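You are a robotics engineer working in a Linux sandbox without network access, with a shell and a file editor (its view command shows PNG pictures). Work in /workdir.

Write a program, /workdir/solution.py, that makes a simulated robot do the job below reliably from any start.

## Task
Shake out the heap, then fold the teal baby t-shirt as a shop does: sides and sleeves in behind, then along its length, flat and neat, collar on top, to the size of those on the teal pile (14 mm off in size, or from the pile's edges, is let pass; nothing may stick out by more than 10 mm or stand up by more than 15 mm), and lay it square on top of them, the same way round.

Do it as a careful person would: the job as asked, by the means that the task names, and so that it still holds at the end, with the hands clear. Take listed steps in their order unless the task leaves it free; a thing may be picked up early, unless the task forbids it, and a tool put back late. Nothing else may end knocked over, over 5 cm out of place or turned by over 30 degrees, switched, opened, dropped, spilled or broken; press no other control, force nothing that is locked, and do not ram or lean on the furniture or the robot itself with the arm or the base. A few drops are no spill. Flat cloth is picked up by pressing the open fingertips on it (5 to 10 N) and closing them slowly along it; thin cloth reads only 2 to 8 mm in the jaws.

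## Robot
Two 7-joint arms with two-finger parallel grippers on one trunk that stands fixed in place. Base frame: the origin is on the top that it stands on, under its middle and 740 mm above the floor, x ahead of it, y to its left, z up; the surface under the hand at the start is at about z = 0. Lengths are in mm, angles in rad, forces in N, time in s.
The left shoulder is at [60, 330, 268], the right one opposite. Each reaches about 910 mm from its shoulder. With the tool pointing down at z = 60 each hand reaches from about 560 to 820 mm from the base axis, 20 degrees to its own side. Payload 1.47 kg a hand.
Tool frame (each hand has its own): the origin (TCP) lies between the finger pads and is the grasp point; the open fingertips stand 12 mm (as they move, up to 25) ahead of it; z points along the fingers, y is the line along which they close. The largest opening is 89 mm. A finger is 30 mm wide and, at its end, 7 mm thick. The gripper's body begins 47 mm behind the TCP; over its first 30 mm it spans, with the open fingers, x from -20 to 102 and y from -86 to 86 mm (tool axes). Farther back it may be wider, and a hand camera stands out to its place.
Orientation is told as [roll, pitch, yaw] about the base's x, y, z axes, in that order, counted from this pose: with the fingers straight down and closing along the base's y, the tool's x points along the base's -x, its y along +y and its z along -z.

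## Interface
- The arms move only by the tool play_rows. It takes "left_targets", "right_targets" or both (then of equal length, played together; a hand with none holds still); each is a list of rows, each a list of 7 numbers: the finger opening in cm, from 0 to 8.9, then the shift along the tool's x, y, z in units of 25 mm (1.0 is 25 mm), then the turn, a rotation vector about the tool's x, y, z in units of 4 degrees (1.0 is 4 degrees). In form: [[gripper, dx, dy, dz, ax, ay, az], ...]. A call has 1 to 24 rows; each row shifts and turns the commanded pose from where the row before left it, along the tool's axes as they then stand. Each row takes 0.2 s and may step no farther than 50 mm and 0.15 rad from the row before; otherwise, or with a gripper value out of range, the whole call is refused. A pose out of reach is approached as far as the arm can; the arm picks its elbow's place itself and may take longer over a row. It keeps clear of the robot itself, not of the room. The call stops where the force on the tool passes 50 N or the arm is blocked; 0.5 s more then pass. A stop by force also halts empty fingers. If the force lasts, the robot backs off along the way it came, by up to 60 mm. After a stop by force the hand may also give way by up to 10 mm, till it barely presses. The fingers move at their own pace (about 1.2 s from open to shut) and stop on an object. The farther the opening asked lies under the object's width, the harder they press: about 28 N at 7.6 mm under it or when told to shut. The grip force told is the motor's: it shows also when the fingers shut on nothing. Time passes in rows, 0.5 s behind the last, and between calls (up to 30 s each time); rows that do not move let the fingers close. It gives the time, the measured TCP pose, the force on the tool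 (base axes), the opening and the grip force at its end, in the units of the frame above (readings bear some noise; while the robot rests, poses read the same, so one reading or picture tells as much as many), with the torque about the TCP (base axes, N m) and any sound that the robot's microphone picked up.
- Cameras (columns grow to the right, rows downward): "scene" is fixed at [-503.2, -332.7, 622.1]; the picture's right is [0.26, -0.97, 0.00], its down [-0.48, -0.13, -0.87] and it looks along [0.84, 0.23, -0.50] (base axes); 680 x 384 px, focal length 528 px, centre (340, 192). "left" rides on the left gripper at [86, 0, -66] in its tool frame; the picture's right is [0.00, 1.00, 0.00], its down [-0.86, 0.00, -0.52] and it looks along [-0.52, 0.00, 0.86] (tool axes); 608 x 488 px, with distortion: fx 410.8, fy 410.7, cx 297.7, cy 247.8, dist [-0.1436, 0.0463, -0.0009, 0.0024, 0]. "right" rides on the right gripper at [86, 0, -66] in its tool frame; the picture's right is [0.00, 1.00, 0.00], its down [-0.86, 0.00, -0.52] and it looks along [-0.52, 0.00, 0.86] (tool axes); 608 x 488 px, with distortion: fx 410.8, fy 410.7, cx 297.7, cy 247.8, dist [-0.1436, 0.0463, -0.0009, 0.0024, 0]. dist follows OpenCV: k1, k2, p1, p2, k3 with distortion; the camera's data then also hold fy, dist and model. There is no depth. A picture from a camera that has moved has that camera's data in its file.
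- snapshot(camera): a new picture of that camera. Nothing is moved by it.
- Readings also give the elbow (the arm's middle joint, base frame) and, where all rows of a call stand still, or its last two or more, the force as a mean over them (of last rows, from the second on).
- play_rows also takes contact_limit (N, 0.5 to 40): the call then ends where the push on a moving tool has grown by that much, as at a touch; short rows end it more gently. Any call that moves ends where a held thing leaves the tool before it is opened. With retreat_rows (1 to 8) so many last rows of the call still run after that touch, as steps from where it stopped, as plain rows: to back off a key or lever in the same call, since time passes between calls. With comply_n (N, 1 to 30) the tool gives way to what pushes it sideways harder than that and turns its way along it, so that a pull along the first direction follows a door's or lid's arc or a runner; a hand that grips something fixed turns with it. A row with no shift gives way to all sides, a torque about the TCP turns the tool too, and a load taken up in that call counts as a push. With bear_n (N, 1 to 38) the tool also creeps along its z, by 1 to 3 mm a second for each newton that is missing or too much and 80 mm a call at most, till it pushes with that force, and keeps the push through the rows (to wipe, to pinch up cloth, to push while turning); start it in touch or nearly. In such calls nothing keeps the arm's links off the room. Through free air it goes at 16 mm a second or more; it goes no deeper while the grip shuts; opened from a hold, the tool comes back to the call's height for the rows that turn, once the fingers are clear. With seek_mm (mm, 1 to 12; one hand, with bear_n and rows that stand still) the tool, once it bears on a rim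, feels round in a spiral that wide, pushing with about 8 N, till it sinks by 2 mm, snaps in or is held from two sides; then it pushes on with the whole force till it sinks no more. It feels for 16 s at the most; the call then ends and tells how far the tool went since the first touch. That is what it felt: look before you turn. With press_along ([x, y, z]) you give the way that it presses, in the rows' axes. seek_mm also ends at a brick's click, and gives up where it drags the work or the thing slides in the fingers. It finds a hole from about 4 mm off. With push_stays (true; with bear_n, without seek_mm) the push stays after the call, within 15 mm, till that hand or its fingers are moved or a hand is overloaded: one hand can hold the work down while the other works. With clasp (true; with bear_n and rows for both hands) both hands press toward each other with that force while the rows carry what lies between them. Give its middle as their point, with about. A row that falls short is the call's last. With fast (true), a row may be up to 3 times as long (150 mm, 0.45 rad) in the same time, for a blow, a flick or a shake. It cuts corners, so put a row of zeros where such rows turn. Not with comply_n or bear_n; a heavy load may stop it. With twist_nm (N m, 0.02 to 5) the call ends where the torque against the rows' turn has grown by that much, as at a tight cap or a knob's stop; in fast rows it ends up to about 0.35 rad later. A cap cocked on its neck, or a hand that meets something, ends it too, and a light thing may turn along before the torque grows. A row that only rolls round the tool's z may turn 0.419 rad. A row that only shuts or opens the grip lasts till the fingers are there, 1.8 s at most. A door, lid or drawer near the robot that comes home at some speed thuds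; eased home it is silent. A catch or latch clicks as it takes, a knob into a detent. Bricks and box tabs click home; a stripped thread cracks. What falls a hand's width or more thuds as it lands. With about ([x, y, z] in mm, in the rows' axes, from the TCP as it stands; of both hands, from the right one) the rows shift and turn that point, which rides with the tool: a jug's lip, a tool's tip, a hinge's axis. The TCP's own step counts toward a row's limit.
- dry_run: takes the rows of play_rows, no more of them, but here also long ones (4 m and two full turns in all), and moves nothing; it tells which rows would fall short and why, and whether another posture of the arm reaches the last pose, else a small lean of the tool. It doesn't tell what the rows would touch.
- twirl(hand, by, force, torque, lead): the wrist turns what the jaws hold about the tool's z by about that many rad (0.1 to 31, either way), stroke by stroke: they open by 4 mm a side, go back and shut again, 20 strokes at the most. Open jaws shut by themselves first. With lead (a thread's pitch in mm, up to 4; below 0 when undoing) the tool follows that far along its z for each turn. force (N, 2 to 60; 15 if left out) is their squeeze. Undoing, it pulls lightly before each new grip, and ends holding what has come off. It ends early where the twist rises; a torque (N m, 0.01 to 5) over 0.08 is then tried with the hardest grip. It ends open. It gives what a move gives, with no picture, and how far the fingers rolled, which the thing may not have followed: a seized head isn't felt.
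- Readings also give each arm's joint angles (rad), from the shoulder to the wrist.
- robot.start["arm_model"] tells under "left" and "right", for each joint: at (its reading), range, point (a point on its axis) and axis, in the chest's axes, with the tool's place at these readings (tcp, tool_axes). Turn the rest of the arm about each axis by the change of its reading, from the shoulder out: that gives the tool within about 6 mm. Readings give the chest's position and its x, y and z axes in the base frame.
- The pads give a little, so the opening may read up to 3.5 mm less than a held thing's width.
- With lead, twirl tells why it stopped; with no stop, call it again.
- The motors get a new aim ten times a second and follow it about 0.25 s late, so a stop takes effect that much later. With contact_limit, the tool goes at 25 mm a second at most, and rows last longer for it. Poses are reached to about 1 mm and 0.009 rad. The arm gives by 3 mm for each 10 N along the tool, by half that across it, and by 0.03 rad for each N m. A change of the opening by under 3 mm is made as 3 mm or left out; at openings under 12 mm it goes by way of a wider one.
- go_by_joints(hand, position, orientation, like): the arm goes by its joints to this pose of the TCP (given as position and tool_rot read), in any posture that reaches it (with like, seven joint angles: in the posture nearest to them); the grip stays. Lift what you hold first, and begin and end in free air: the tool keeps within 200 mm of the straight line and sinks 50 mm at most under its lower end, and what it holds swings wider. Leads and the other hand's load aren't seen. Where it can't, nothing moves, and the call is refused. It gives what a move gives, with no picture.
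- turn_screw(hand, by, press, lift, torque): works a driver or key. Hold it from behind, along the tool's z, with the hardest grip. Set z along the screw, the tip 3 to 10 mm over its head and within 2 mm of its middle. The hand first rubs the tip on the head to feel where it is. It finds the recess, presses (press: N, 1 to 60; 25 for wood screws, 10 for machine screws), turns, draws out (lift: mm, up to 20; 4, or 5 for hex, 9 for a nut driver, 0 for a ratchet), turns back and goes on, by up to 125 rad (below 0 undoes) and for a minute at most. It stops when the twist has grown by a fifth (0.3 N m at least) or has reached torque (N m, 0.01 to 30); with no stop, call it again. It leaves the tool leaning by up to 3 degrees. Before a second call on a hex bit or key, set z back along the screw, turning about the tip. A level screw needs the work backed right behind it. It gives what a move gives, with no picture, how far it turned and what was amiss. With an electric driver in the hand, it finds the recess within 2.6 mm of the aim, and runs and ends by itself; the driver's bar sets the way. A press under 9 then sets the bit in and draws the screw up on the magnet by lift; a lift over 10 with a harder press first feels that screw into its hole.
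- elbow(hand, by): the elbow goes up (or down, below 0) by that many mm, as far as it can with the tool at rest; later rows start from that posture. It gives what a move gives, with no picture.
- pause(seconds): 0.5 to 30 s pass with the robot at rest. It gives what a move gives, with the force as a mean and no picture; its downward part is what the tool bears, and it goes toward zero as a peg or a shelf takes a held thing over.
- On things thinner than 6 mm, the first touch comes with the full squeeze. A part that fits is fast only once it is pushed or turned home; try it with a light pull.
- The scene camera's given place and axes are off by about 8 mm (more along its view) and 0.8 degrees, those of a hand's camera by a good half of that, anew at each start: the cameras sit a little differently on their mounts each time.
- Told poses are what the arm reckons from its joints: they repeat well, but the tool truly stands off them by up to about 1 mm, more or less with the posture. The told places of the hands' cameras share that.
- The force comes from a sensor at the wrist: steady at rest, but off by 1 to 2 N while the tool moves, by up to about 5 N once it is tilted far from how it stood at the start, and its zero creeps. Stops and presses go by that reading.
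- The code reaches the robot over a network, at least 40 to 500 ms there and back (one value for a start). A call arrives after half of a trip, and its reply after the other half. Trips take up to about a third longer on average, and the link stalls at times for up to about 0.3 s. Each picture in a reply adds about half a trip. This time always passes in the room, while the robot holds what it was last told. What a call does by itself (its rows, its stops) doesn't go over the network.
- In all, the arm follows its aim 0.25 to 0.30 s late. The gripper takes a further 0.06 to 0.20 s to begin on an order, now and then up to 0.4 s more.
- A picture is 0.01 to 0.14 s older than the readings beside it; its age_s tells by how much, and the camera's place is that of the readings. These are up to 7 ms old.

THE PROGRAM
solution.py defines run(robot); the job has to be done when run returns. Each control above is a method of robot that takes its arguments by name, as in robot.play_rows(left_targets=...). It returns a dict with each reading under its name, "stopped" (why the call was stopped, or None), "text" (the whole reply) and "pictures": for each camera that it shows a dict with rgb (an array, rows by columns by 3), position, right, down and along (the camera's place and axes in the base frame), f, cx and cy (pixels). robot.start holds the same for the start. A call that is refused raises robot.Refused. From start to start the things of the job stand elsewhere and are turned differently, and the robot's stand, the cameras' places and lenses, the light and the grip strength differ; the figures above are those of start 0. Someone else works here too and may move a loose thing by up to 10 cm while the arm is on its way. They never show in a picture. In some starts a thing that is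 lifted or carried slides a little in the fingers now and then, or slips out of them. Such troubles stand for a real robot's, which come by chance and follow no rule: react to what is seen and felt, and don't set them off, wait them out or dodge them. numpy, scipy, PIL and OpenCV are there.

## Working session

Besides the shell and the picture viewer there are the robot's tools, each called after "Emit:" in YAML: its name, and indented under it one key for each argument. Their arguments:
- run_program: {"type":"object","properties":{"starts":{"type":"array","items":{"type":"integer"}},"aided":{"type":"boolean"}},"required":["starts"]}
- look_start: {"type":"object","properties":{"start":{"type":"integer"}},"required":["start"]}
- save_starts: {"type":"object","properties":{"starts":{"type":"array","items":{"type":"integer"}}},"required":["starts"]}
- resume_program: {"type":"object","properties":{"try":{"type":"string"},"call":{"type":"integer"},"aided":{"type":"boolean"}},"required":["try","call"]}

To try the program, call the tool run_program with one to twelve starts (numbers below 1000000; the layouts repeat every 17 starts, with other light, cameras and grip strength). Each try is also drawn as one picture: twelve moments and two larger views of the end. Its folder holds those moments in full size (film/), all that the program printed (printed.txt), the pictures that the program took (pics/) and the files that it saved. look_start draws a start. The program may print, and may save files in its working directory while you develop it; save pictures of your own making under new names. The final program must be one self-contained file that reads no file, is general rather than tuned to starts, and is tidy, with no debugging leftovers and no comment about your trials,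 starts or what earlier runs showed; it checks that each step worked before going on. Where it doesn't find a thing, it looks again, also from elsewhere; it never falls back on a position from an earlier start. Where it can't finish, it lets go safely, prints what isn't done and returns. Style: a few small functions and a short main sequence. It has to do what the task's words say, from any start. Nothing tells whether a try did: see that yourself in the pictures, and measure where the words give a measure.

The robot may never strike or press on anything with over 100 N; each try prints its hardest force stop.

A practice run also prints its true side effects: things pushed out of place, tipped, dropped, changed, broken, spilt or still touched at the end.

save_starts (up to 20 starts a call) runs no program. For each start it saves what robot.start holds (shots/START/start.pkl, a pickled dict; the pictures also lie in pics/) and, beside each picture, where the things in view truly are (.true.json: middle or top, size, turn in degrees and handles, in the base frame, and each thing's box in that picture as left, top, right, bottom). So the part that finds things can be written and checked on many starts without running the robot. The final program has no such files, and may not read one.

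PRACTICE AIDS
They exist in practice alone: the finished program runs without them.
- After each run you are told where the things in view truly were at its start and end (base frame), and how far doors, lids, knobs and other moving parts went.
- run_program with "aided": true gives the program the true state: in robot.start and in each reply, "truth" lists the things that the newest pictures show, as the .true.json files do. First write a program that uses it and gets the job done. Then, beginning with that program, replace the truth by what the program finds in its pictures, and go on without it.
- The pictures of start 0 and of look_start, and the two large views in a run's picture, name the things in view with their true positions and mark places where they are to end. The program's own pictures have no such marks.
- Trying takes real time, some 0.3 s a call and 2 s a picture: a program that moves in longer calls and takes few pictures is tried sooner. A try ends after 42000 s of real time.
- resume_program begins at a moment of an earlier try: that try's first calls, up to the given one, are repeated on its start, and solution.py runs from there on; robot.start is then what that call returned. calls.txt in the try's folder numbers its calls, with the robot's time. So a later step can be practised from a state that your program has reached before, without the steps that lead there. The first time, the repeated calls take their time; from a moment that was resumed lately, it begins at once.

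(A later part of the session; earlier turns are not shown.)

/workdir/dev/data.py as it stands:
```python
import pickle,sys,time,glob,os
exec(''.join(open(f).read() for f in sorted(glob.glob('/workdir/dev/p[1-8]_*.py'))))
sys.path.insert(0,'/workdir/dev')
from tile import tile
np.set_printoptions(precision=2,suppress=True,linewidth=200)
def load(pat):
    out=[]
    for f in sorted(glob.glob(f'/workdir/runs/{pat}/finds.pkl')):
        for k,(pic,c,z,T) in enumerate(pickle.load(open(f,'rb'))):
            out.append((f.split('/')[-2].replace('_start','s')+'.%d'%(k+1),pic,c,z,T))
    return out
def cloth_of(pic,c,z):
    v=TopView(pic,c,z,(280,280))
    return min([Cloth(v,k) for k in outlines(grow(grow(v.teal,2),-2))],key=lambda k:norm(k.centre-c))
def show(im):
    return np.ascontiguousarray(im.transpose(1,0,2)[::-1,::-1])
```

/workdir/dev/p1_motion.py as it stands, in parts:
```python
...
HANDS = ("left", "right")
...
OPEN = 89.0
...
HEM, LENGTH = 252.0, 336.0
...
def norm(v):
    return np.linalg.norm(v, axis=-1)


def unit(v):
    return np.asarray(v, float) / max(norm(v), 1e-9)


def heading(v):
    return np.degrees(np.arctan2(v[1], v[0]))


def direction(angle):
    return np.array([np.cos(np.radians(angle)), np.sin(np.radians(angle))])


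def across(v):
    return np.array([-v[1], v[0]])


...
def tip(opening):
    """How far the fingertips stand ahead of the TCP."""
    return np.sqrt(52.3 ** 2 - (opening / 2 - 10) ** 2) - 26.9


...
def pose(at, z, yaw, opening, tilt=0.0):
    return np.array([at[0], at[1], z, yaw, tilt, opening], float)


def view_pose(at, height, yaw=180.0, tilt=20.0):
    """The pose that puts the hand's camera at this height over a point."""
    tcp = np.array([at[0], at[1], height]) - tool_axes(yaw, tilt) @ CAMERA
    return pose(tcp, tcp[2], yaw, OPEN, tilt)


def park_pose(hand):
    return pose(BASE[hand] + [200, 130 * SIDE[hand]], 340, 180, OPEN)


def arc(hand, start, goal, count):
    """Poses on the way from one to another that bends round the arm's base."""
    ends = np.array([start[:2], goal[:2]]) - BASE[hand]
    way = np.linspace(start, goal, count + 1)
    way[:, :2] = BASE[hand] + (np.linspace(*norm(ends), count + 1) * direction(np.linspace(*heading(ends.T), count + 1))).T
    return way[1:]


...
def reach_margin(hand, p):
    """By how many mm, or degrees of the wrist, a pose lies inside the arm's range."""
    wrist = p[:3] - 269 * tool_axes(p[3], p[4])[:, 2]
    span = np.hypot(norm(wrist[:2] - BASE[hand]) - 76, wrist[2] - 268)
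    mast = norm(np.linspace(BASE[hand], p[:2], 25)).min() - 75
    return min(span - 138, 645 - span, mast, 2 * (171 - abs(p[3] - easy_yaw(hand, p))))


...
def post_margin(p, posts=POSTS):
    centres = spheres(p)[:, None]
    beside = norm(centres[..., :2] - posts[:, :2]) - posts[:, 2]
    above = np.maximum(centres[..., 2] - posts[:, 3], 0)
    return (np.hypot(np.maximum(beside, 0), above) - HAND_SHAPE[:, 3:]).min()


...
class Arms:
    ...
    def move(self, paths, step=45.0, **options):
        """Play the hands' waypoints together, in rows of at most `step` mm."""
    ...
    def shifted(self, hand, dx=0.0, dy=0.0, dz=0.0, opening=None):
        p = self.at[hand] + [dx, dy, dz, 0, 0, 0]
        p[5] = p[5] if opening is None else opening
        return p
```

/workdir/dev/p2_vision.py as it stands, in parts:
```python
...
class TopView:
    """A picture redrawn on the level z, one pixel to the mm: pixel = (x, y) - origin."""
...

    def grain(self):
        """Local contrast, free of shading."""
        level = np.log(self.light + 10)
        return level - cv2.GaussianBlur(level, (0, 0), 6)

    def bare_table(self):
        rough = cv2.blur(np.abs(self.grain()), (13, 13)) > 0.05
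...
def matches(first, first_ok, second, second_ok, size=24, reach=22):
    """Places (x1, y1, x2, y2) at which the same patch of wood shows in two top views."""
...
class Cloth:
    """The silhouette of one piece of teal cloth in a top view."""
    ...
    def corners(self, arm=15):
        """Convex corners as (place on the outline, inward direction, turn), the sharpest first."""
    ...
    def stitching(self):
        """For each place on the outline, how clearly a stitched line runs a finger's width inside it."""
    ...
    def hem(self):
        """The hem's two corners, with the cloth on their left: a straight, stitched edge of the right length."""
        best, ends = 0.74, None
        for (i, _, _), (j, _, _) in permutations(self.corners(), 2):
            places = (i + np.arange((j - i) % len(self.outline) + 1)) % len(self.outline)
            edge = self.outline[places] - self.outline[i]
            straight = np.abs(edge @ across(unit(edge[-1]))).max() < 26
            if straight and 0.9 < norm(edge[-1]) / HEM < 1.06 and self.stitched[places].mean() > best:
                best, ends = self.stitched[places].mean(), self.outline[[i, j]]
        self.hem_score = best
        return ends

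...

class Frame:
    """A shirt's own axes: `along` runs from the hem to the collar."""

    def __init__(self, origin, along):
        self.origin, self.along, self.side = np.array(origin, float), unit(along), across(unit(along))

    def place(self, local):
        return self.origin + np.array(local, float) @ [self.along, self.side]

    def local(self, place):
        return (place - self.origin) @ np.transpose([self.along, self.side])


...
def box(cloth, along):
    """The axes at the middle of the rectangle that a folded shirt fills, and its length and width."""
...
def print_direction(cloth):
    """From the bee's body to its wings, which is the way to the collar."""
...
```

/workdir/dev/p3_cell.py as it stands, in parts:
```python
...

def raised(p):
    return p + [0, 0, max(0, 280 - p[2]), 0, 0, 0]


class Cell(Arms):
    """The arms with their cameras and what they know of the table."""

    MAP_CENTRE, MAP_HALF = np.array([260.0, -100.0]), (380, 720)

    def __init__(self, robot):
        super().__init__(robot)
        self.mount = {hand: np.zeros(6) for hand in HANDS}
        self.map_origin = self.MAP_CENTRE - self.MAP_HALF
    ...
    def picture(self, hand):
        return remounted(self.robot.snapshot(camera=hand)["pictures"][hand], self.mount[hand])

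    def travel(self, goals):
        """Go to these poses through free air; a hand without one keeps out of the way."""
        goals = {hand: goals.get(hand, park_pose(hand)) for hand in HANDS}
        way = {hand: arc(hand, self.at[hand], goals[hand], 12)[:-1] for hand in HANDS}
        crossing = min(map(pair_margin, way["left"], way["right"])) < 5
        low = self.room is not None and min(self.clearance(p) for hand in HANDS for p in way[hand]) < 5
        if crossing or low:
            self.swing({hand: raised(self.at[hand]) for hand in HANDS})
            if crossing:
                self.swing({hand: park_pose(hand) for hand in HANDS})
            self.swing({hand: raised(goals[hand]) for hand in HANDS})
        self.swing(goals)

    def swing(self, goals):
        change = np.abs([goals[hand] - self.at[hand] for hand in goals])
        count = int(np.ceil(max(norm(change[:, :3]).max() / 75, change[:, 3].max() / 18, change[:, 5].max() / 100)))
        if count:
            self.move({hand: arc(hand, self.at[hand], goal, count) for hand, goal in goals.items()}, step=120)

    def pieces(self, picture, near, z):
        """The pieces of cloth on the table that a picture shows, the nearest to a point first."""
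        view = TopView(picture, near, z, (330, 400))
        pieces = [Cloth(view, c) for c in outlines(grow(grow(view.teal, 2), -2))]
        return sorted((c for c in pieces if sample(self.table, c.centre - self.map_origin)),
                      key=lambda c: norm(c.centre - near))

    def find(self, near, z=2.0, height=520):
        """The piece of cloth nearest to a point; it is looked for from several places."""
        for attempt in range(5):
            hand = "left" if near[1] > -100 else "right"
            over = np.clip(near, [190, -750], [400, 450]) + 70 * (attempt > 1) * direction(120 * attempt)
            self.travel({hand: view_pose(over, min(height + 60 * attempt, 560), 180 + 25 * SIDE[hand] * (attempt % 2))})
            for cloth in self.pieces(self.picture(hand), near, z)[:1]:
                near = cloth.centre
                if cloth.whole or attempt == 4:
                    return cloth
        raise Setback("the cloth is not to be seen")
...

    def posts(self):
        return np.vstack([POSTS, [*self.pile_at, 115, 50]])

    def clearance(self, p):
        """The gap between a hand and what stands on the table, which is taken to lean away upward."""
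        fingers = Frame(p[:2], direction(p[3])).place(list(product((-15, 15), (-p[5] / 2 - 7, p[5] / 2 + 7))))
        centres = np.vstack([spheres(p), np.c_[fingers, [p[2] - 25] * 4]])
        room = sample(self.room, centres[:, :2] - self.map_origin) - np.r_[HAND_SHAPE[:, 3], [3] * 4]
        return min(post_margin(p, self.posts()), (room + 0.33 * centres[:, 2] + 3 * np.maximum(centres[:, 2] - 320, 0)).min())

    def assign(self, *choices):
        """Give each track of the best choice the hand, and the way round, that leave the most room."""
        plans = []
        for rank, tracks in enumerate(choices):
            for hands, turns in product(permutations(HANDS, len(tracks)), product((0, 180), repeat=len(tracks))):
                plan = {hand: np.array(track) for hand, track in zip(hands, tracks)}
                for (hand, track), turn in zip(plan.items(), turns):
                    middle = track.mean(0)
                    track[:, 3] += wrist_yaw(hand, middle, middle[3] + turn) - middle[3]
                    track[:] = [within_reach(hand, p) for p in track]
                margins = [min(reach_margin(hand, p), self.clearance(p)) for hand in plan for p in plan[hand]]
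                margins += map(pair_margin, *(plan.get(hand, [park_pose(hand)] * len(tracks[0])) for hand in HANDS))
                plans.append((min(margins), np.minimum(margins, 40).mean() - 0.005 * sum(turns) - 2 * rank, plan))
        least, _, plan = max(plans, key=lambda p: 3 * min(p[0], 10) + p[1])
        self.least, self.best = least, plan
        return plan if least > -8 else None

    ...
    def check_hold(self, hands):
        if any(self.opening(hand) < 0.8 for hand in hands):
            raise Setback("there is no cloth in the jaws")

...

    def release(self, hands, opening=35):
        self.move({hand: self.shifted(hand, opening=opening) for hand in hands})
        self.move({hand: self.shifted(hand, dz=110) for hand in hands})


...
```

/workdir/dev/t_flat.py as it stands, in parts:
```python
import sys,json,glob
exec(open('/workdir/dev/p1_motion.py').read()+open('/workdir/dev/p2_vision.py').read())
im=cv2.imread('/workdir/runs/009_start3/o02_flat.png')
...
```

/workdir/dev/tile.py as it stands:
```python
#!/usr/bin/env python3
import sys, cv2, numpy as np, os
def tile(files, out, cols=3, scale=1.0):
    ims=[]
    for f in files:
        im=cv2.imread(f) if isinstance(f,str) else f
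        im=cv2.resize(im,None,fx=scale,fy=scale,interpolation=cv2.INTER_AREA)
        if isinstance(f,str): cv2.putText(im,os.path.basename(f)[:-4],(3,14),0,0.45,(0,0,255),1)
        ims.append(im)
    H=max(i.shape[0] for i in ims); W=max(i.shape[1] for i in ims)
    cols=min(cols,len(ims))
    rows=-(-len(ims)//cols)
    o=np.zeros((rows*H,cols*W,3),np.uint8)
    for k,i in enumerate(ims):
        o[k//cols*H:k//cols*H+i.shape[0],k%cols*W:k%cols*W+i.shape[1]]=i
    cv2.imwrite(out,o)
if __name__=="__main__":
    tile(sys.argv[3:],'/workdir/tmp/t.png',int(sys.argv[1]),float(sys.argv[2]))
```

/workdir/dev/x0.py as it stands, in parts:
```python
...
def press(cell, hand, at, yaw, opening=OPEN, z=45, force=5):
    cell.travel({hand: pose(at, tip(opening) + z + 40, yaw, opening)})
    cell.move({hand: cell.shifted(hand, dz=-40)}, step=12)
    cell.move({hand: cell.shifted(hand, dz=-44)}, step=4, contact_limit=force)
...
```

View /workdir/tmp/t.png

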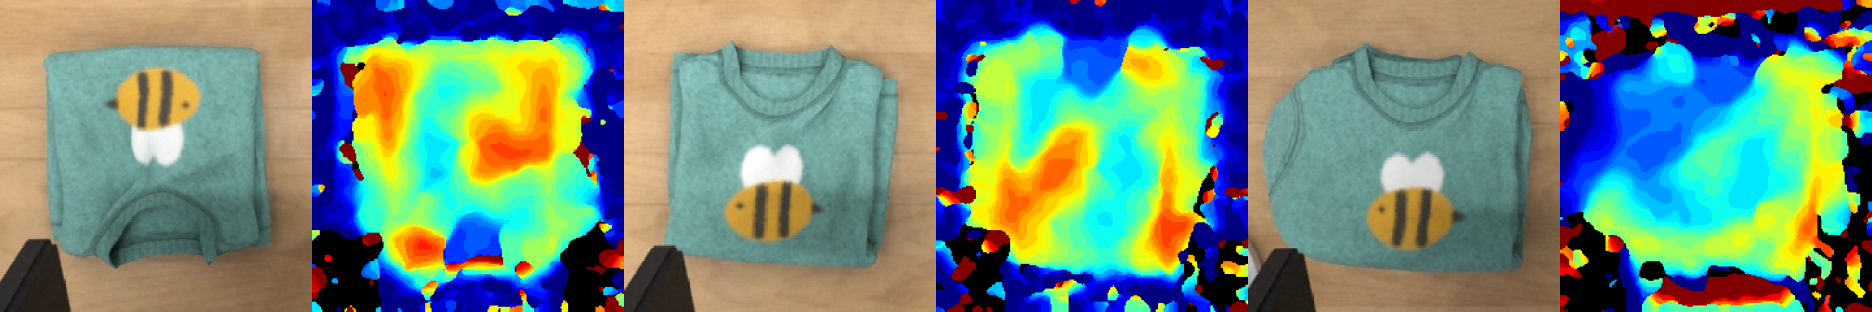

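```bash
cd /workdir
for s in 1 4 5 6; do echo == $s; grep -B4 -A2 "SETBACK" runs/022_start$s/log.txt | cut -c1-260; done; for s in 10 12 6 11; do echo == $s;  sed -n '/FLAT/,$p' runs/022_start$s/log.txt | grep "assign\|edges\|strip\|packet" | cut -c1-260; done
```

```text
== 1
   truth [[306, 74, 2], [318, 65, 11], [392, -164, 1], [378, -164, 12]] [195, -155, 2] 0.42 top 39.0 corners [[190, -154, 8], [392, -164, 1], [398, 146, 7], [342, 111, 3]]
find 11 [316. -46.] 39030 whole  hem None 0.74 misfit 71.2
  assign least 12 {'right': [201.0, -148.0, 26.0, 236.0], 'left': [389.0, 136.0, 26.0, 56.0]}
WAY tips
  SETBACK the left hand fell short by 166 mm
  mv t=296.1 real=2308 l cmd[389, 136, 131, 56, 0, 30] got[316, 61, 259] yaw109 w54.7 F[0, 0, 0] r cmd[201, -148, 131, 236, 0, 30] got[289, -294, 239] yaw-153 w55.2 F[0, 0, 1] 
== 4
   truth [[384, 134, 2], [402, -99, 8], [198, -19, 15], [162, 180, 10]] [72, -8, 2] 0.81 top 32.0 corners [[63, -49, 18], [402, -99, 8], [386, 137, 10], [163, 181, 2]]
find 10 [237.  23.] 77858 whole  hem [[399.0, -96.0], [384.0, 139.0]] 1.0 misfit 13.1
edges [[-126.0, 113.0], [-129.0, 119.0], [-127.0, 117.0], [-126.0, 112.0], [-148.0, 104.0], [-188.0, 96.0], [-170.0, 86.0], [-128.0, 73.0]]
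  assign least 49 {'right': [170.0, 175.0, 26.0, 184.0]}
  SETBACK the right hand fell short by 93 mm
  mv t=229.6 real=1909 l cmd[260, 460, 340, 180, 0, 89] got[258, 460, 340] yaw180 w89.0 F[0, 0, 0] r cmd[170, 175, 131, 184, 0, 28] got[246, 124, 150] yaw-176 w28.5 F[0, 0, 0] 
== 5
   truth [[278, -107, 12], [284, -129, 2], [167, -82, 1], [389, 161, 12]] [198, 99, 3] 0.62 top 43.0 corners [[160, 88, 8], [135, -100, 11], [386, -162, 14], [389, 161, 12]]
find 7 [272.   1.] 60945 whole  hem [[137.0, -101.0], [389.0, -161.0]] 0.86 misfit 53.8
  assign least 10 {'left': [152.0, -93.0, 26.0, 202.0], 'right': [379.0, -147.0, 26.0, 312.0]}
WAY hem
  SETBACK the left hand fell short by 85 mm
  mv t=162.7 real=1362 l cmd[152, -93, 280, 202, 0, 30] got[176, -50, 349] yaw-168 w52.6 F[0, 0, 0] r cmd[379, -147, 280, 312, 0, 30] got[378, -294, 303] yaw-98 w52.6 F[0, 0, 0] 
== 6
  mv t=193.0 real=1581 r cmd[198, -186, 26, 182, -8, 0] got[198, -186, 28] yaw-178 w2.0 F[-1, -1, 8] l cmd[403, -109, 25, 2, 0, 0] got[402, -111, 28] yaw2 w2.4 F[-1, -2, 4] 
  mv t=195.4 real=1607 r cmd[188, 0, 34, 182, 0, 0] got[188, 0, 35] yaw-178 w1.6 F[-1, 0, 0] l cmd[402, -63, 31, 2, 0, 0] got[401, -63, 32] yaw2 w2.4 F[0, 0, 2] 
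  mv t=197.7 real=1630 r cmd[187, 30, 144, 182, 0, 24] got[187, 30, 145] yaw-178 w23.6 F[0, 1, 0] l cmd[401, -33, 141, 2, 0, 24] got[399, -33, 142] yaw2 w23.6 F[0, -1, 0] 
  mv t=198.9 real=1631 l cmd[401, -33, 280, 2, 0, 24] got[400, -33, 279] yaw2 w23.6 F[0, -1, 0] r cmd[187, 30, 280, 182, 0, 24] got[188, 29, 280] yaw-178 w23.6 F[0, 0, -1] 
  SETBACK stopped in row 3 (right hand): the force on the tool passed its limit at 59 N (the readings are from after the stop) (hand on the other arm); the commanded pose is now the measured one
  mv t=200.1 real=1632 l cmd[260, 460, 340, 180, 0, 89] got[429, 32, 293] yaw27 w43.6 F[0, 0, 0] r cmd[260, -460, 340, 180, 0, 89] got[240, -5, 290] yaw-171 w44.0 F[0, 0, 0] stopped in row 3 (right hand): the force on the tool passed its limit at 59 N (the rea
== 10
  assign least 8 {'right': [339.0, 187.0, 26.0, 180.0], 'left': [141.0, 118.0, 26.0, 180.0]}
edges [[-126.0, 88.0], [-126.0, 88.0], [-127.0, 83.0], [-127.0, 83.0], [-128.0, 81.0], [-156.0, 80.0], [-163.0, 77.0], [-144.0, 80.0]]
  assign least 9 {'right': [337.0, -155.0, 26.0, 361.0], 'left': [123.0, -125.0, 26.0, 1.0]}
strip [340.42826171 161.79930374] [[-88.0, 88.0], [-87.0, 88.0], [-84.0, 84.0], [-82.0, 83.0], [-81.0, 81.0], [-78.0, 79.0], [-78.0, 76.0], [-80.0, 78.0]]
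  assign least 1 {'left': [405.0, 67.0, 25.0, 272.0], 'right': [410.0, -60.0, 25.0, 92.0]}
packet [172.26320795 173.4762805 ]
  assign least 17 {'right': [212.0, -6.0, 27.0, 182.0]}
== 12
  assign least 21 {'left': [318.0, 188.0, 26.0, 182.0], 'right': [134.0, 126.0, 26.0, 182.0]}
edges [[-126.0, 87.0], [-128.0, 89.0], [-128.0, 92.0], [-127.0, 93.0], [-126.0, 93.0], [-170.0, 94.0], [-166.0, 93.0], [-154.0, 92.0]]
  assign least 8 {'right': [303.0, -157.0, 26.0, 179.0], 'left': [134.0, -114.0, 26.0, 179.0]}
strip [346.54099679 161.02608151] [[-85.0, 79.0], [-85.0, 80.0], [-85.0, 82.0], [-83.0, 82.0], [-80.0, 81.0], [-80.0, 80.0], [-83.0, 78.0], [-85.0, 75.0]]
  assign least 2 {'left': [385.0, 85.0, 25.0, 274.0], 'right': [393.0, -43.0, 25.0, 94.0]}
packet [172.75963209 165.78060525]
  assign least 16 {'right': [189.0, 9.0, 27.0, 188.0]}
== 6
  assign least 8 {'right': [198.0, -200.0, 27.0, 182.0], 'left': [404.0, -123.0, 26.0, 2.0]}
== 11
  assign least 9 {'left': [300.0, 145.0, 26.0, 183.0], 'right': [131.0, 96.0, 26.0, 183.0]}
edges [[-126.0, 75.0], [-128.0, 79.0], [-128.0, 80.0], [-128.0, 85.0], [-129.0, 89.0], [-130.0, 91.0], [-117.0, 88.0], [-101.0, 81.0]]
  assign least -33 None
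```

```bash
cd /workdir; python3 - <<'E'
import pickle
s=pickle.load(open('shots/0/start.pkl','rb'))
print([k for k in s]); print(s['arm_model']['left'])
E
```

```text
['stopped', 'text', 'time_s', 'left_position', 'left_tool_rot', 'left_ft_force', 'left_wrist_torque', 'left_gripper_width', 'left_finger_force', 'left_joint angles', 'left_elbow', 'right_position', 'right_tool_rot', 'right_ft_force', 'right_wrist_torque', 'right_gripper_width', 'right_finger_force', 'right_joint angles', 'right_elbow', 'chest position', 'chest axes', 'pictures', 'arm_model']
{'at': [0.60772, 0.33179, 0.244, 1.44566, -0.08029, 1.37375, -2.2869], 'range': [[-3.05433, 3.05433], [-2.02458, 2.05949], [-3.05433, 3.05433], [-0.05236, 3.15905], [-3.05433, 3.05433], [-1.65806, 3.10669], [-3.05433, 3.05433]], 'point': [[60.0, 330.0, 0.0], [60.0, 330.0, 0.0], [138.4, 275.5, 277.0], [170.7, 237.6, 260.5], [405.8, -23.1, 269.2], [405.8, -23.1, 269.2], [455.7, -80.4, 172.2]], 'axis': [[0.0, 0.0, -1.0], [0.571, 0.821, 0.0], [-0.2675, 0.186, -0.9454], [0.7415, 0.6663, -0.0787], [-0.6439, 0.7397, 0.1957], [0.7543, 0.6566, -0.0001], [0.0, 0.0001, 1.0]], 'slides': [False, False, False, False, False, False, False], 'tcp': [455.7, -80.4, 22.4], 'tool_axes': [[-1.0, -0.0002, 0.0], [-0.0002, 1.0, -0.0001], [0.0, -0.0001, -1.0]]}
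```

```bash
cd /workdir; for s in 10 12 11 6; do echo == $s; n=$(grep -n FLAT runs/022_start$s/log.txt | cut -d: -f1); tail -n +$((n-3)) runs/022_start$s/log.txt | grep -v "cmd\[260, -\?460\|, 280, \|, 20, 89" | head -15 | sed 's/real=[0-9]* //; s/corners.*//; s/got\[[^]]*\] yaw[-0-9]* //g' | cut -c1-170; done; python3 dev/tile.py 4 0.8 runs/022_start10/o0[78]*.png runs/022_start12/o0[78]*.png
```

```text
== 10
   truth [[102, -133, 7], [100, 121, 5], [352, 194, 1], [337, -152, 4]] [427, 5, 6] 0.94 top 31.0 
find 7 [268.   1.] 92553 whole  hem [[100.0, 122.0], [102.0, -133.0]] 1.0 misfit 8.6
FLAT
  assign least 8 {'right': [339.0, 187.0, 26.0, 180.0], 'left': [141.0, 118.0, 26.0, 180.0]}
  mv t=161.1 l cmd[141, 118, 131, 180, 0, 28] w28.5 F[0, 0, 0] r cmd[339, 187, 131, 180, 0, 28] w27.7 F[0, 0, 0] 
  mv t=164.8 r cmd[339, 173, 25, 180, 0, 0] w2.3 F[0, 1, 3] l cmd[141, 104, 25, 180, 0, 0] w2.3 F[0, 2, 7] 
  mv t=167.2 r cmd[338, -14, 34, 180, 0, 0] w2.3 F[0, 0, 0] l cmd[141, 57, 31, 180, 0, 0] w2.3 F[0, 0, 1] 
  mv t=169.9 r cmd[337, -44, 144, 180, 0, 24] w23.6 F[0, 0, 0] l cmd[141, 27, 141, 180, 0, 24] w23.6 F[0, 0, 0] 
   truth [[101, -133, 6], [104, 47, 16], [347, -22, 13], [337, -152, 4]] [427, 5, 4] 0.73 top 30.0 
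find 8 [264. -32.] 71500 whole  hem None 0.74 misfit 24.5
edges [[-126.0, 88.0], [-126.0, 88.0], [-127.0, 83.0], [-127.0, 83.0], [-128.0, 81.0], [-156.0, 80.0], [-163.0, 77.0], [-144.0, 80.0]]
  assign least 9 {'right': [337.0, -155.0, 26.0, 361.0], 'left': [123.0, -125.0, 26.0, 1.0]}
  mv t=176.6 l cmd[123, -125, 131, 1, 0, 28] w28.1 F[0, 0, 0] r cmd[337, -155, 131, 361, 0, 28] w28.1 F[0, 0, 0] 
  mv t=180.4 r cmd[337, -141, 25, 361, 0, 0] w4.2 F[0, -2, 9] l cmd[123, -111, 25, 1, 0, 0] w2.3 F[0, -1, 4] 
  mv t=182.7 r cmd[335, -30, 34, 361, 0, 0] w3.4 F[0, 0, 2] l cmd[122, -67, 31, 1, 0, 0] w2.3 F[0, 0, 0] 
== 12
   truth [[83, -126, 2], [76, 125, 9], [332, 193, 5], [324, -139, 1]] [412, 7, 2] 0.96 top 27.0 
find 7 [248.   4.] 94703 whole  hem [[77.0, 127.0], [80.0, -123.0]] 1.0 misfit 10.0
FLAT
  assign least 21 {'left': [318.0, 188.0, 26.0, 182.0], 'right': [134.0, 126.0, 26.0, 182.0]}
  mv t=153.1 l cmd[318, 188, 131, 182, 0, 28] w28.0 F[0, 0, 0] r cmd[134, 126, 131, 182, 0, 28] w27.6 F[0, 0, 0] 
  mv t=157.3 l cmd[318, 174, 25, 182, 0, 0] w2.8 F[0, 2, 7] r cmd[135, 112, 25, 182, 0, 0] w2.8 F[0, 1, 5] 
  mv t=159.6 l cmd[323, 12, 34, 182, 0, 0] w2.8 F[0, 0, 1] r cmd[136, 62, 31, 182, 0, 0] w2.8 F[0, 0, 2] 
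  mv t=162.1 l cmd[324, -18, 144, 182, 0, 24] w23.7 F[0, 0, 0] r cmd[137, 32, 141, 182, 0, 24] w23.9 F[1, 0, 0] 
   truth [[79, -121, 2], [80, 54, 15], [335, 5, 16], [322, -139, 1]] [410, 11, 2] 0.77 top 26.0 
find 8 [244. -19.] 76451 whole  hem None 0.74 misfit 23.5
edges [[-126.0, 87.0], [-128.0, 89.0], [-128.0, 92.0], [-127.0, 93.0], [-126.0, 93.0], [-170.0, 94.0], [-166.0, 93.0], [-154.0, 92.0]]
  assign least 8 {'right': [303.0, -157.0, 26.0, 179.0], 'left': [134.0, -114.0, 26.0, 179.0]}
  mv t=172.1 l cmd[134, -114, 131, 179, 0, 28] w28.0 F[-1, 0, 0] r cmd[303, -157, 131, 179, 0, 28] w28.0 F[0, 0, 0] 
  mv t=175.9 r cmd[303, -143, 25, 179, 0, 0] w4.3 F[-1, -4, 14] l cmd[135, -100, 25, 179, 0, 0] w2.8 F[0, -1, 2] 
  mv t=179.0 r cmd[305, -6, 34, 179, 0, 0] w4.1 F[-1, 0, 1] l cmd[135, -44, 31, 179, 0, 0] w2.4 F[1, 0, 2] 
== 11
   truth [[104, -146, 2], [97, 100, 3], [302, 154, 1], [309, -96, 6]] [423, 0, 2] 0.83 top 25.0 
find 7 [258. -10.] 81294 whole  hem [[98.0, 102.0], [104.0, -145.0]] 1.0 misfit 13.6
FLAT
  assign least 9 {'left': [300.0, 145.0, 26.0, 183.0], 'right': [131.0, 96.0, 26.0, 183.0]}
  mv t=161.2 l cmd[300, 145, 131, 183, 0, 28] w28.3 F[0, 0, 0] r cmd[131, 96, 131, 183, 0, 28] w28.1 F[0, 0, 0] 
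  mv t=164.9 l cmd[301, 131, 25, 183, 0, 0] w2.8 F[0, 2, 6] r cmd[131, 82, 25, 183, 0, 0] w3.7 F[0, 1, 4] 
  mv t=167.1 l cmd[307, 15, 34, 183, 0, 0] w2.8 F[0, 1, 0] r cmd[134, 44, 31, 183, 0, 0] w3.2 F[0, 0, 1] 
  mv t=170.5 l cmd[309, -15, 144, 183, 0, 24] w23.9 F[0, 0, 0] r cmd[135, 14, 141, 183, 0, 24] w24.4 F[0, 0, 0] 
   truth [[103, -145, 2], [97, 52, 9], [309, 18, 13], [309, -96, 6]] [423, 0, 2] 0.69 top 36.0 
find 8 [258. -31.] 67309 whole  hem None 0.74 misfit 37.4
edges [[-126.0, 75.0], [-128.0, 79.0], [-128.0, 80.0], [-128.0, 85.0], [-129.0, 89.0], [-130.0, 91.0], [-117.0, 88.0], [-101.0, 81.0]]
  assign least -33 None
== 6
   truth [[412, 121, 17], [429, -122, 7], [179, -204, 7], [165, 183, 8]] [90, -15, 2] 0.98 top 18.0 
find 8 [253.  -6.] 96067 whole  hem [[427.0, -126.0], [417.0, 122.0]] 0.91 misfit 7.4
FLAT
  assign least 8 {'right': [198.0, -200.0, 27.0, 182.0], 'left': [404.0, -123.0, 26.0, 2.0]}
  mv t=189.3 l cmd[404, -123, 131, 2, 0, 28] w28.0 F[0, 0, 0] r cmd[198, -200, 132, 182, -8, 28] w27.6 F[0, 1, 0] 
  mv t=193.0 r cmd[198, -186, 26, 182, -8, 0] w2.0 F[-1, -1, 8] l cmd[403, -109, 25, 2, 0, 0] w2.4 F[-1, -2, 4] 
  mv t=195.4 r cmd[188, 0, 34, 182, 0, 0] w1.6 F[-1, 0, 0] l cmd[402, -63, 31, 2, 0, 0] w2.4 F[0, 0, 2] 
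  mv t=197.7 r cmd[187, 30, 144, 182, 0, 24] w23.6 F[0, 1, 0] l cmd[401, -33, 141, 2, 0, 24] w23.6 F[0, -1, 0] 
  SETBACK stopped in row 3 (right hand): the force on the tool passed its limit at 59 N (the readings are from after the stop) (hand on the other arm); the commanded pose
```

View /workdir/tmp/t.png

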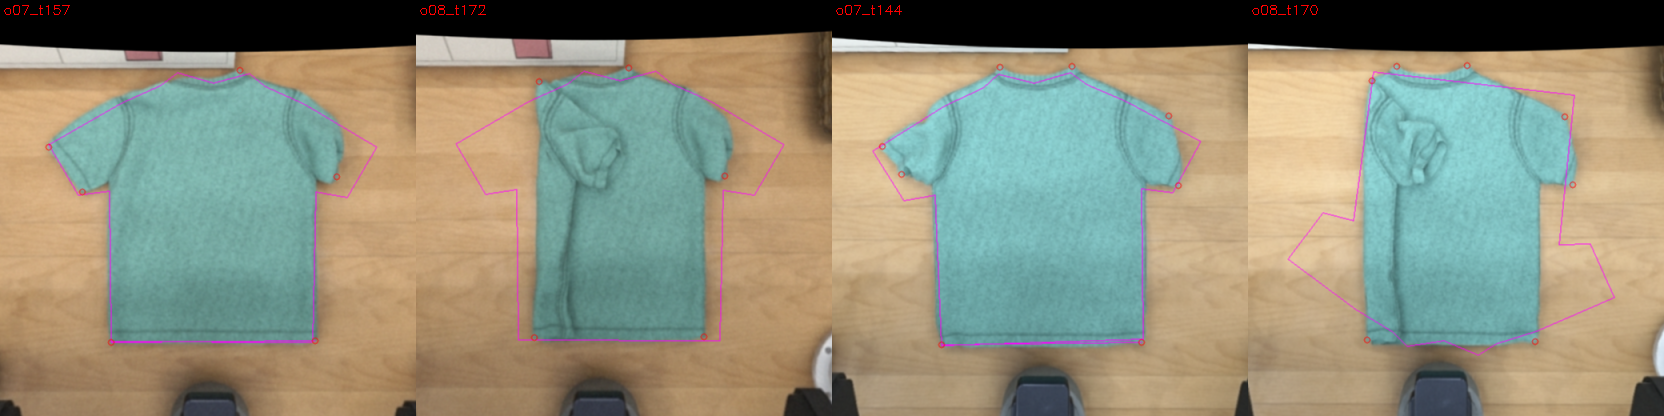

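```bash
cd /workdir; cat > dev/t_hem2.py <<'E'
exec(open('/workdir/dev/data.py').read())
rows=[]
if not os.path.exists('/workdir/tmp/cl.pkl') or len(sys.argv)>1:
    D=[]
    for pat in sys.argv[1:] or ['019*','021*','022*']: D+=load(pat)
    C=[]
    for name,pic,c,z,T in D:
        if z!=2 or not T: continue
        cl=cloth_of(pic,c,z)
        if cl.area<30000: continue
        cl.view=None;cl.mask=None
        C.append((name,cl.__dict__,np.array(T['own_corners'])[:,:2],T['lies_open']))
    pickle.dump(C,open('/workdir/tmp/cl.pkl','wb'))
C=pickle.load(open('/workdir/tmp/cl.pkl','rb'))
for name,d,oc,op in C:
    cl=Cloth.__new__(Cloth); cl.__dict__=d
    dist=[norm(cl.outline-p).min() for p in oc[:2]]
    L=norm(oc[0]-oc[1])
    cands=[]
    for (i,_,ti),(j,_,tj) in permutations(cl.corners(),2):
        pl=(i+np.arange((j-i)%len(cl.outline)+1))%len(cl.outline)
        e=cl.outline[pl]-cl.outline[i]; l=norm(e[-1]); b=np.abs(e@across(unit(e[-1]))).max()
        if b<40 and 0.7<l/HEM<1.12 and cl.stitched[pl].mean()>0.55:
            ends=cl.outline[[i,j]]
            err=min(norm(ends-oc[:2]).max(),norm(ends-oc[1::-1]).max())
            cands.append((round(cl.stitched[pl].mean(),2),round(l/HEM,2),int(b),int(ti),int(tj),'ERR%d'%err if err>30 else 'ok'))
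    h=cl.hem(); herr=None if h is None else int(min(norm(h-oc[:2]).max(),norm(h-oc[1::-1]).max()))
    good=max(dist)<20 and L>185
    if (good and h is None) or (herr or 0)>30 or (not good and any(c[0]>0.7 and c[2]<30 for c in cands)):
        print(name,'area',cl.area//1000,'L',int(L),'d',np.round(dist).astype(int),'found',herr,[tuple(map(lambda v:v if isinstance(v,str) else float(v),c)) for c in sorted(cands,reverse=True)[:2]])
print(len(C))
E
python3 dev/t_hem2.py
```

```text
019s1.8 area 82 L 249 d [3 4] found None []
019s6.7 area 42 L 172 d [ 1 16] found None [(0.95, 0.84, 10.0, 74.0, 86.0, 'ERR32')]
019s6.8 area 58 L 221 d [3 3] found None []
021s4.6 area 61 L 23 d [22  4] found None [(0.79, 0.83, 8.0, 38.0, 120.0, 'ERR102'), (0.78, 1.08, 10.0, 87.0, 120.0, 'ERR155')]
021s4.8 area 63 L 6 d [3 2] found None [(0.94, 0.82, 12.0, 52.0, 121.0, 'ERR103'), (0.86, 1.12, 34.0, 86.0, 121.0, 'ERR177')]
021s7.4 area 32 L 79 d [6 9] found None [(0.8, 0.71, 21.0, 36.0, 108.0, 'ERR327')]
021s8.4 area 34 L 26 d [8 8] found None [(0.8, 0.76, 22.0, 44.0, 87.0, 'ERR327')]
021s8.9 area 47 L 35 d [ 1 35] found None [(0.93, 0.9, 19.0, 92.0, 68.0, 'ERR120')]
022s0.6 area 47 L 25 d [ 1 11] found None [(0.87, 0.87, 18.0, 88.0, 93.0, 'ERR113')]
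022s0.7 area 47 L 59 d [ 3 11] found None [(0.71, 0.8, 17.0, 85.0, 100.0, 'ERR91')]
022s0.8 area 41 L 75 d [1 6] found None [(0.74, 0.74, 7.0, 56.0, 69.0, 'ERR315')]
022s1.6 area 51 L 53 d [ 1 11] found None [(1.0, 0.96, 29.0, 78.0, 85.0, 'ERR100'), (0.69, 0.77, 28.0, 97.0, 68.0, 'ERR321')]
022s1.9 area 39 L 21 d [ 1 18] found None [(0.94, 0.71, 19.0, 87.0, 40.0, 'ERR95')]
022s1.10 area 47 L 22 d [ 1 20] found None [(0.84, 0.89, 23.0, 107.0, 74.0, 'ERR124'), (0.56, 0.7, 26.0, 86.0, 64.0, 'ERR314')]
022s5.7 area 60 L 22 d [18  2] found 141 [(0.86, 1.03, 20.0, 75.0, 119.0, 'ERR141')]
022s6.5 area 45 L 197 d [1 0] found None [(0.67, 0.92, 16.0, 65.0, 92.0, 'ok')]
022s7.5 area 55 L 185 d [ 1 14] found None [(0.95, 0.88, 7.0, 76.0, 83.0, 'ERR37'), (0.57, 0.92, 20.0, 115.0, 67.0, 'ERR207')]
022s8.5 area 54 L 190 d [ 1 15] found None [(0.85, 0.88, 9.0, 66.0, 82.0, 'ERR33'), (0.59, 0.93, 30.0, 124.0, 70.0, 'ERR221')]
022s8.9 area 76 L 177 d [ 1 14] found None [(0.98, 0.76, 3.0, 91.0, 81.0, 'ok')]
150
```

```bash
cd /workdir; cat > dev/t_heap2.py <<'E'
exec(open('/workdir/dev/data.py').read())
ims=[]
for s in (0,3,5,7,9,11):
    name,pic,c,z,T=load('022_start%d'%s)[2]
    cl=cloth_of(pic,c,z); st=cl.stitching()
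    print(name,[(cl.outline[i].round().astype(int).tolist(),int(t),int(norm(cl.outline[i]-cl.centre)),round(float(np.take(cl.stitched,range(i-20,i+21),mode='wrap').mean()),2)) for i,_,t in cl.corners()])
    im=cl.view.rgb[...,::-1].copy()
    for p in cl.outline[cl.stitched]: cv2.circle(im,tuple((p-cl.view.origin).astype(int).tolist()),1,(0,0,255),-1)
    ims.append(show(im)[150:410,150:410])
tile(ims,'/workdir/tmp/t.png',6,1.0)
E
python3 dev/t_heap2.py
```

```text
022s0.3 [([50, -37], 122, 103, 0.24), ([210, -166], 89, 101, 0.68), ([37, -145], 79, 98, 0.2), ([217, -64], 76, 98, 0.49), ([67, -183], 59, 97, 0.0), ([52, -104], 44, 75, 0.27), ([132, -177], 37, 71, 0.15)]
022s3.3 [([49, -37], 123, 103, 0.05), ([212, -162], 90, 102, 0.71), ([37, -143], 80, 98, 0.0), ([216, -62], 77, 98, 0.44), ([68, -181], 57, 96, 0.0), ([52, -101], 46, 75, 0.0), ([144, -172], 38, 69, 0.29)]
022s5.3 [([49, -35], 123, 103, 0.22), ([210, -163], 89, 102, 0.78), ([36, -144], 78, 98, 0.0), ([216, -61], 77, 99, 0.44), ([65, -181], 59, 98, 0.0), ([52, -100], 43, 74, 0.0), ([134, -174], 36, 70, 0.17)]
022s7.3 [([48, -39], 120, 101, 0.07), ([208, -164], 90, 101, 0.68), ([35, -145], 78, 98, 0.2), ([213, -62], 77, 98, 0.44), ([64, -182], 59, 97, 0.0), ([50, -101], 46, 74, 0.1), ([133, -175], 37, 69, 0.2)]
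022s9.3 [([49, -37], 122, 103, 0.1), ([211, -164], 90, 102, 0.71), ([216, -61], 78, 99, 0.56), ([37, -144], 75, 98, 0.27), ([68, -183], 58, 97, 0.0), ([51, -102], 46, 76, 0.17), ([134, -176], 38, 70, 0.2)]
022s11.3 [([50, -37], 121, 103, 0.1), ([212, -163], 89, 102, 0.71), ([37, -145], 78, 98, 0.0), ([217, -62], 78, 99, 0.49), ([70, -183], 58, 96, 0.0), ([52, -102], 44, 74, 0.0), ([134, -175], 38, 70, 0.07)]
```

View /workdir/tmp/t.png

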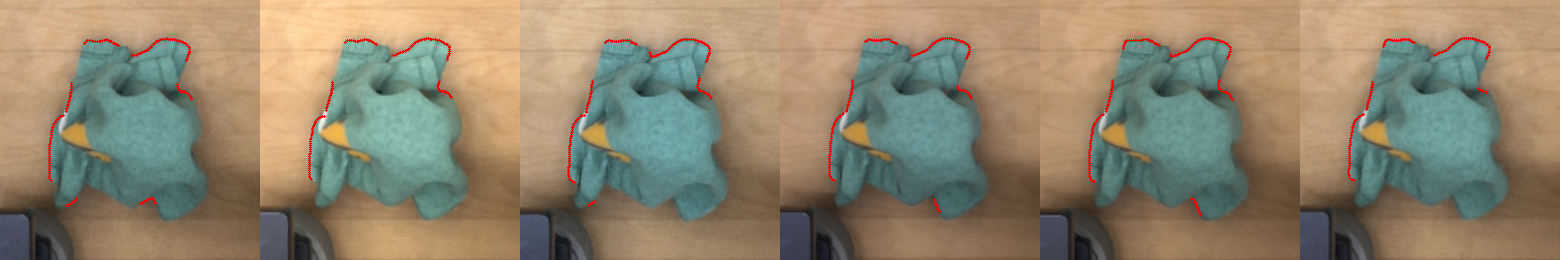

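```bash
cd /workdir; mkdir -p dev/old; cp dev/p*.py dev/old/; python3 - <<'E'
import re
def sub(path, old, new):
    s=open(path).read(); assert old in s,(path,old); open(path,'w').write(s.replace(old,new))
def between(path, a, b, new):
    s=open(path).read(); i=s.index(a); j=s.index(b,i) if b else len(s); open(path,'w').write(s[:i]+new+s[j:])
P='dev/p3_cell.py'
between(P,'def raised','class Cell','''def raised(poses, heights):
    return {hand: poses[hand] + [0, 0, max(0, z - poses[hand][2]), 0, 0, 0] for hand, z in zip(HANDS, heights)}


''')
between(P,'    def travel','    def pieces','''    def travel(self, goals):
        """Go to these poses by the safest route through free air; a hand without one keeps out of the way."""
        parks = {hand: park_pose(hand) for hand in HANDS}
        goals = {**parks, **goals}
        routes = [[goals]]
        for heights in ((280, 280), (280, 430), (430, 280)):
            up, aside, over = (raised(poses, heights) for poses in (self.at, parks, goals))
            routes += [[up, over, goals], [up, aside, over, goals]]
        for stage in min(routes, key=self.risk):
            change = np.abs([stage[hand] - self.at[hand] for hand in HANDS])
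            count = int(np.ceil(max(norm(change[:, :3]).max() / 75, change[:, 3].max() / 18, change[:, 5].max() / 100)))
            if count:
                self.swing(stage, count)

    def swing(self, stage, count):
        try:
            self.move({hand: arc(hand, self.at[hand], stage[hand], count) for hand in HANDS}, step=120)
        except Setback:
            if self.reading["stopped"]:
                raise
            self.move({hand: arc(hand, self.at[hand], stage[hand], 2 * count) for hand in HANDS})

    def risk(self, route):
        margins = []
        for start, goal in zip([self.at] + route, route):
            if norm([goal[hand] - start[hand] for hand in HANDS]).max() > 1:
                margins += self.margins({hand: arc(hand, start[hand], goal[hand], 12) for hand in HANDS})
        return np.sum(np.minimum(np.subtract(margins, 15), 0) ** 2) + 300 * len(route)

    def margins(self, plan):
        """The room that the hands have along their tracks: to things, to the ends of their reach, to each other."""
        room = [min(reach_margin(hand, p), self.clearance(p)) for hand in plan for p in plan[hand]]
        count = len(room) // len(plan)
        return room + list(map(pair_margin, *(plan.get(hand, [park_pose(hand)] * count) for hand in HANDS)))

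''')
sub(P,'''                margins = [min(reach_margin(hand, p), self.clearance(p)) for hand in plan for p in plan[hand]]
                margins += map(pair_margin, *(plan.get(hand, [park_pose(hand)] * len(tracks[0])) for hand in HANDS))
''','''                margins = self.margins(plan)
''')
sub(P,'''        fingers = Frame(p[:2]''','''        if self.room is None:
            return post_margin(p)
        fingers = Frame(p[:2]''')
sub(P,'''    def posts(self):''','''    def relief(self, at, floor):
        """Two pictures from side by side, and the height of everything round a point."""
        hand, pictures = "left" if at[1] > -100 else "right", []
        for aside in (45, -45):
            self.travel({hand: view_pose(np.maximum(at + [25, aside], [190, -750]), floor + 315, 180, 24)})
            pictures.append(self.picture(hand))
        return Relief(pictures, at, floor)

    def posts(self):''')
sub(P,'< 0.8 for','< 1.1 for')
sub(P,'''    def release(self''','''    def press(self, hand, at, yaw, height, opening=OPEN, force=8):
        """Set the fingertips down on cloth that stands at most this high."""
        self.travel({hand: pose(at, tip(opening) + height + 50, yaw, opening)})
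        self.move({hand: self.shifted(hand, dz=-50)}, step=12)
        self.move({hand: self.shifted(hand, dz=-40)}, step=4, contact_limit=force)

    def release(self''')
P='dev/p2_vision.py'
between(P,'        best, ends = 0.74','        self.hem_score','''        best, ends = 0.74, None
        for (i, _, _), (j, _, _) in permutations([c for c in self.corners() if c[2] < 115], 2):
            places = (i + np.arange((j - i) % len(self.outline) + 1)) % len(self.outline)
            edge = self.outline[places] - self.outline[i]
            share = norm(edge[-1]) / HEM
            straight = np.abs(edge @ across(unit(edge[-1]))).max() < (26 if share > 0.9 else 12)
            if straight and 0.75 < share < 1.06 and self.stitched[places].mean() > best:
                best, ends = self.stitched[places].mean(), self.outline[[i, j]]
''')
sub(P,'''class Frame:''','''class Relief:
    """The height of the surface round a point: the level at which two pictures of it agree."""

    def __init__(self, pictures, centre, floor):
        self.pictures, self.origin = pictures, np.round(centre) - 130
        levels, scores = floor + np.arange(-9, 63, 1.5), []
        for z in levels:
            first, second = (TopView(p, centre, z, (130, 130)).grain(3) for p in pictures)
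            both, *own = (cv2.GaussianBlur(a, (0, 0), 4) for a in (first * second, first ** 2, second ** 2))
            scores.append(both / np.sqrt(own[0] * own[1] + 1e-12))
        self.height, self.sure = levels[np.argmax(scores, 0)], np.max(scores, 0) > 0.6

    def within(self, frame, size):
        """The measured points (x, y, z) inside a rectangle."""
        points = np.c_[np.argwhere(self.sure)[:, ::-1] + self.origin, self.height[self.sure]]
        return points[(np.abs(frame.local(points[:, :2])) < np.divide(size, 2)).all(1)]


class Frame:''')
sub(P,'''    def grain(self):''','''    def grain(self, scale=6):''')
sub(P,'''(0, 0), 6)

    def bare''','''(0, 0), scale)

    def bare''')
open(P,'a').write('''

def patch(view, frame, half):
    """A square cut from a top view, squared to a frame."""
    matrix = np.c_[frame.along, frame.side, frame.place([-half, -half]) - view.origin]
    return cv2.warpAffine(view.grain(), matrix, (2 * half + 1,) * 2, flags=cv2.WARP_INVERSE_MAP | cv2.INTER_LINEAR)


def recognise(face, view, guess):
    """The axes of the patch `face` where it shows in a top view, and how well it matches."""
    best, found = 0, guess
    for turn in np.arange(-60, 61):
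        frame = Frame(guess.origin, direction(heading(guess.along) + turn))
        _, score, _, at = cv2.minMaxLoc(cv2.matchTemplate(patch(view, frame, len(face) // 2 + 110), face, cv2.TM_CCOEFF_NORMED))
        if score > best:
            best, found = score, Frame(frame.place(np.subtract(at, 110)), frame.along)
    return found, best
''')
E
cat > dev/t_rel.py <<'E'
exec(open('/workdir/dev/data.py').read())
D=load('024_start10')
for i,fl in ((1,0),(4,0),(7,40)):
    t=time.time(); r=Relief([D[i][1],D[i+1][1]],D[i][2],fl); p=r.within(Frame(D[i][2],[1,0]),[150,140])
    print(D[i][4]['top_z'],len(p),np.percentile(p[:,2]-fl,[10,50,90,99,99.8,100]),time.time()-t)
for s in (0,1,5,9):
    D=load('022_start%d'%s); r=Relief([D[0][1],D[1][1]],D[1][2],0); p=r.within(Frame(D[1][2],[1,0]),[120,120]); print(s,len(p),np.percentile(p[:,2],[10,50,90,99]))
D=load('025_start10')
c=cloth_of(D[1][1],D[1][2],12); f,size=box(c,print_direction(c)); face=patch(TopView(D[1][1],f.origin,22),f,65)
for k in (0,2,3,4):
    t=time.time(); g,sc=recognise(face,TopView(D[k][1],D[k][2],62 if k else 22),Frame(D[k][2],[1 if k else -1,0])); print(g.origin,heading(g.along),sc,time.time()-t)
E
python3 dev/t_rel.py
```

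```text
38.0 20875 [16.5 22.5 31.5 34.5 34.5 46.5] 1.6421022415161133
34.0 20849 [15.   22.5  31.5  33.   50.41 61.5 ] 1.4734666347503662
73.0 20623 [ 9.  16.5 24.  28.5 31.5 33. ] 1.4590837955474854
0 14089 [31.5 36.  39.  45. ]
1 14319 [30.  34.5 37.5 42. ]
5 14327 [30.  34.5 37.5 40.5]
9 14393 [31.5 36.  39.  43.5]
[211.85  -5.97] -179.0 0.9520373344421387 0.7764933109283447
[ 177.81 -536.09] -1.0 0.9099657535552979 0.7652292251586914
[ 183.03 -537.71] -2.0 0.9149266481399536 0.7650182247161865
[ 182.04 -536.17] 9.0 0.9051320552825928 0.7711236476898193
```

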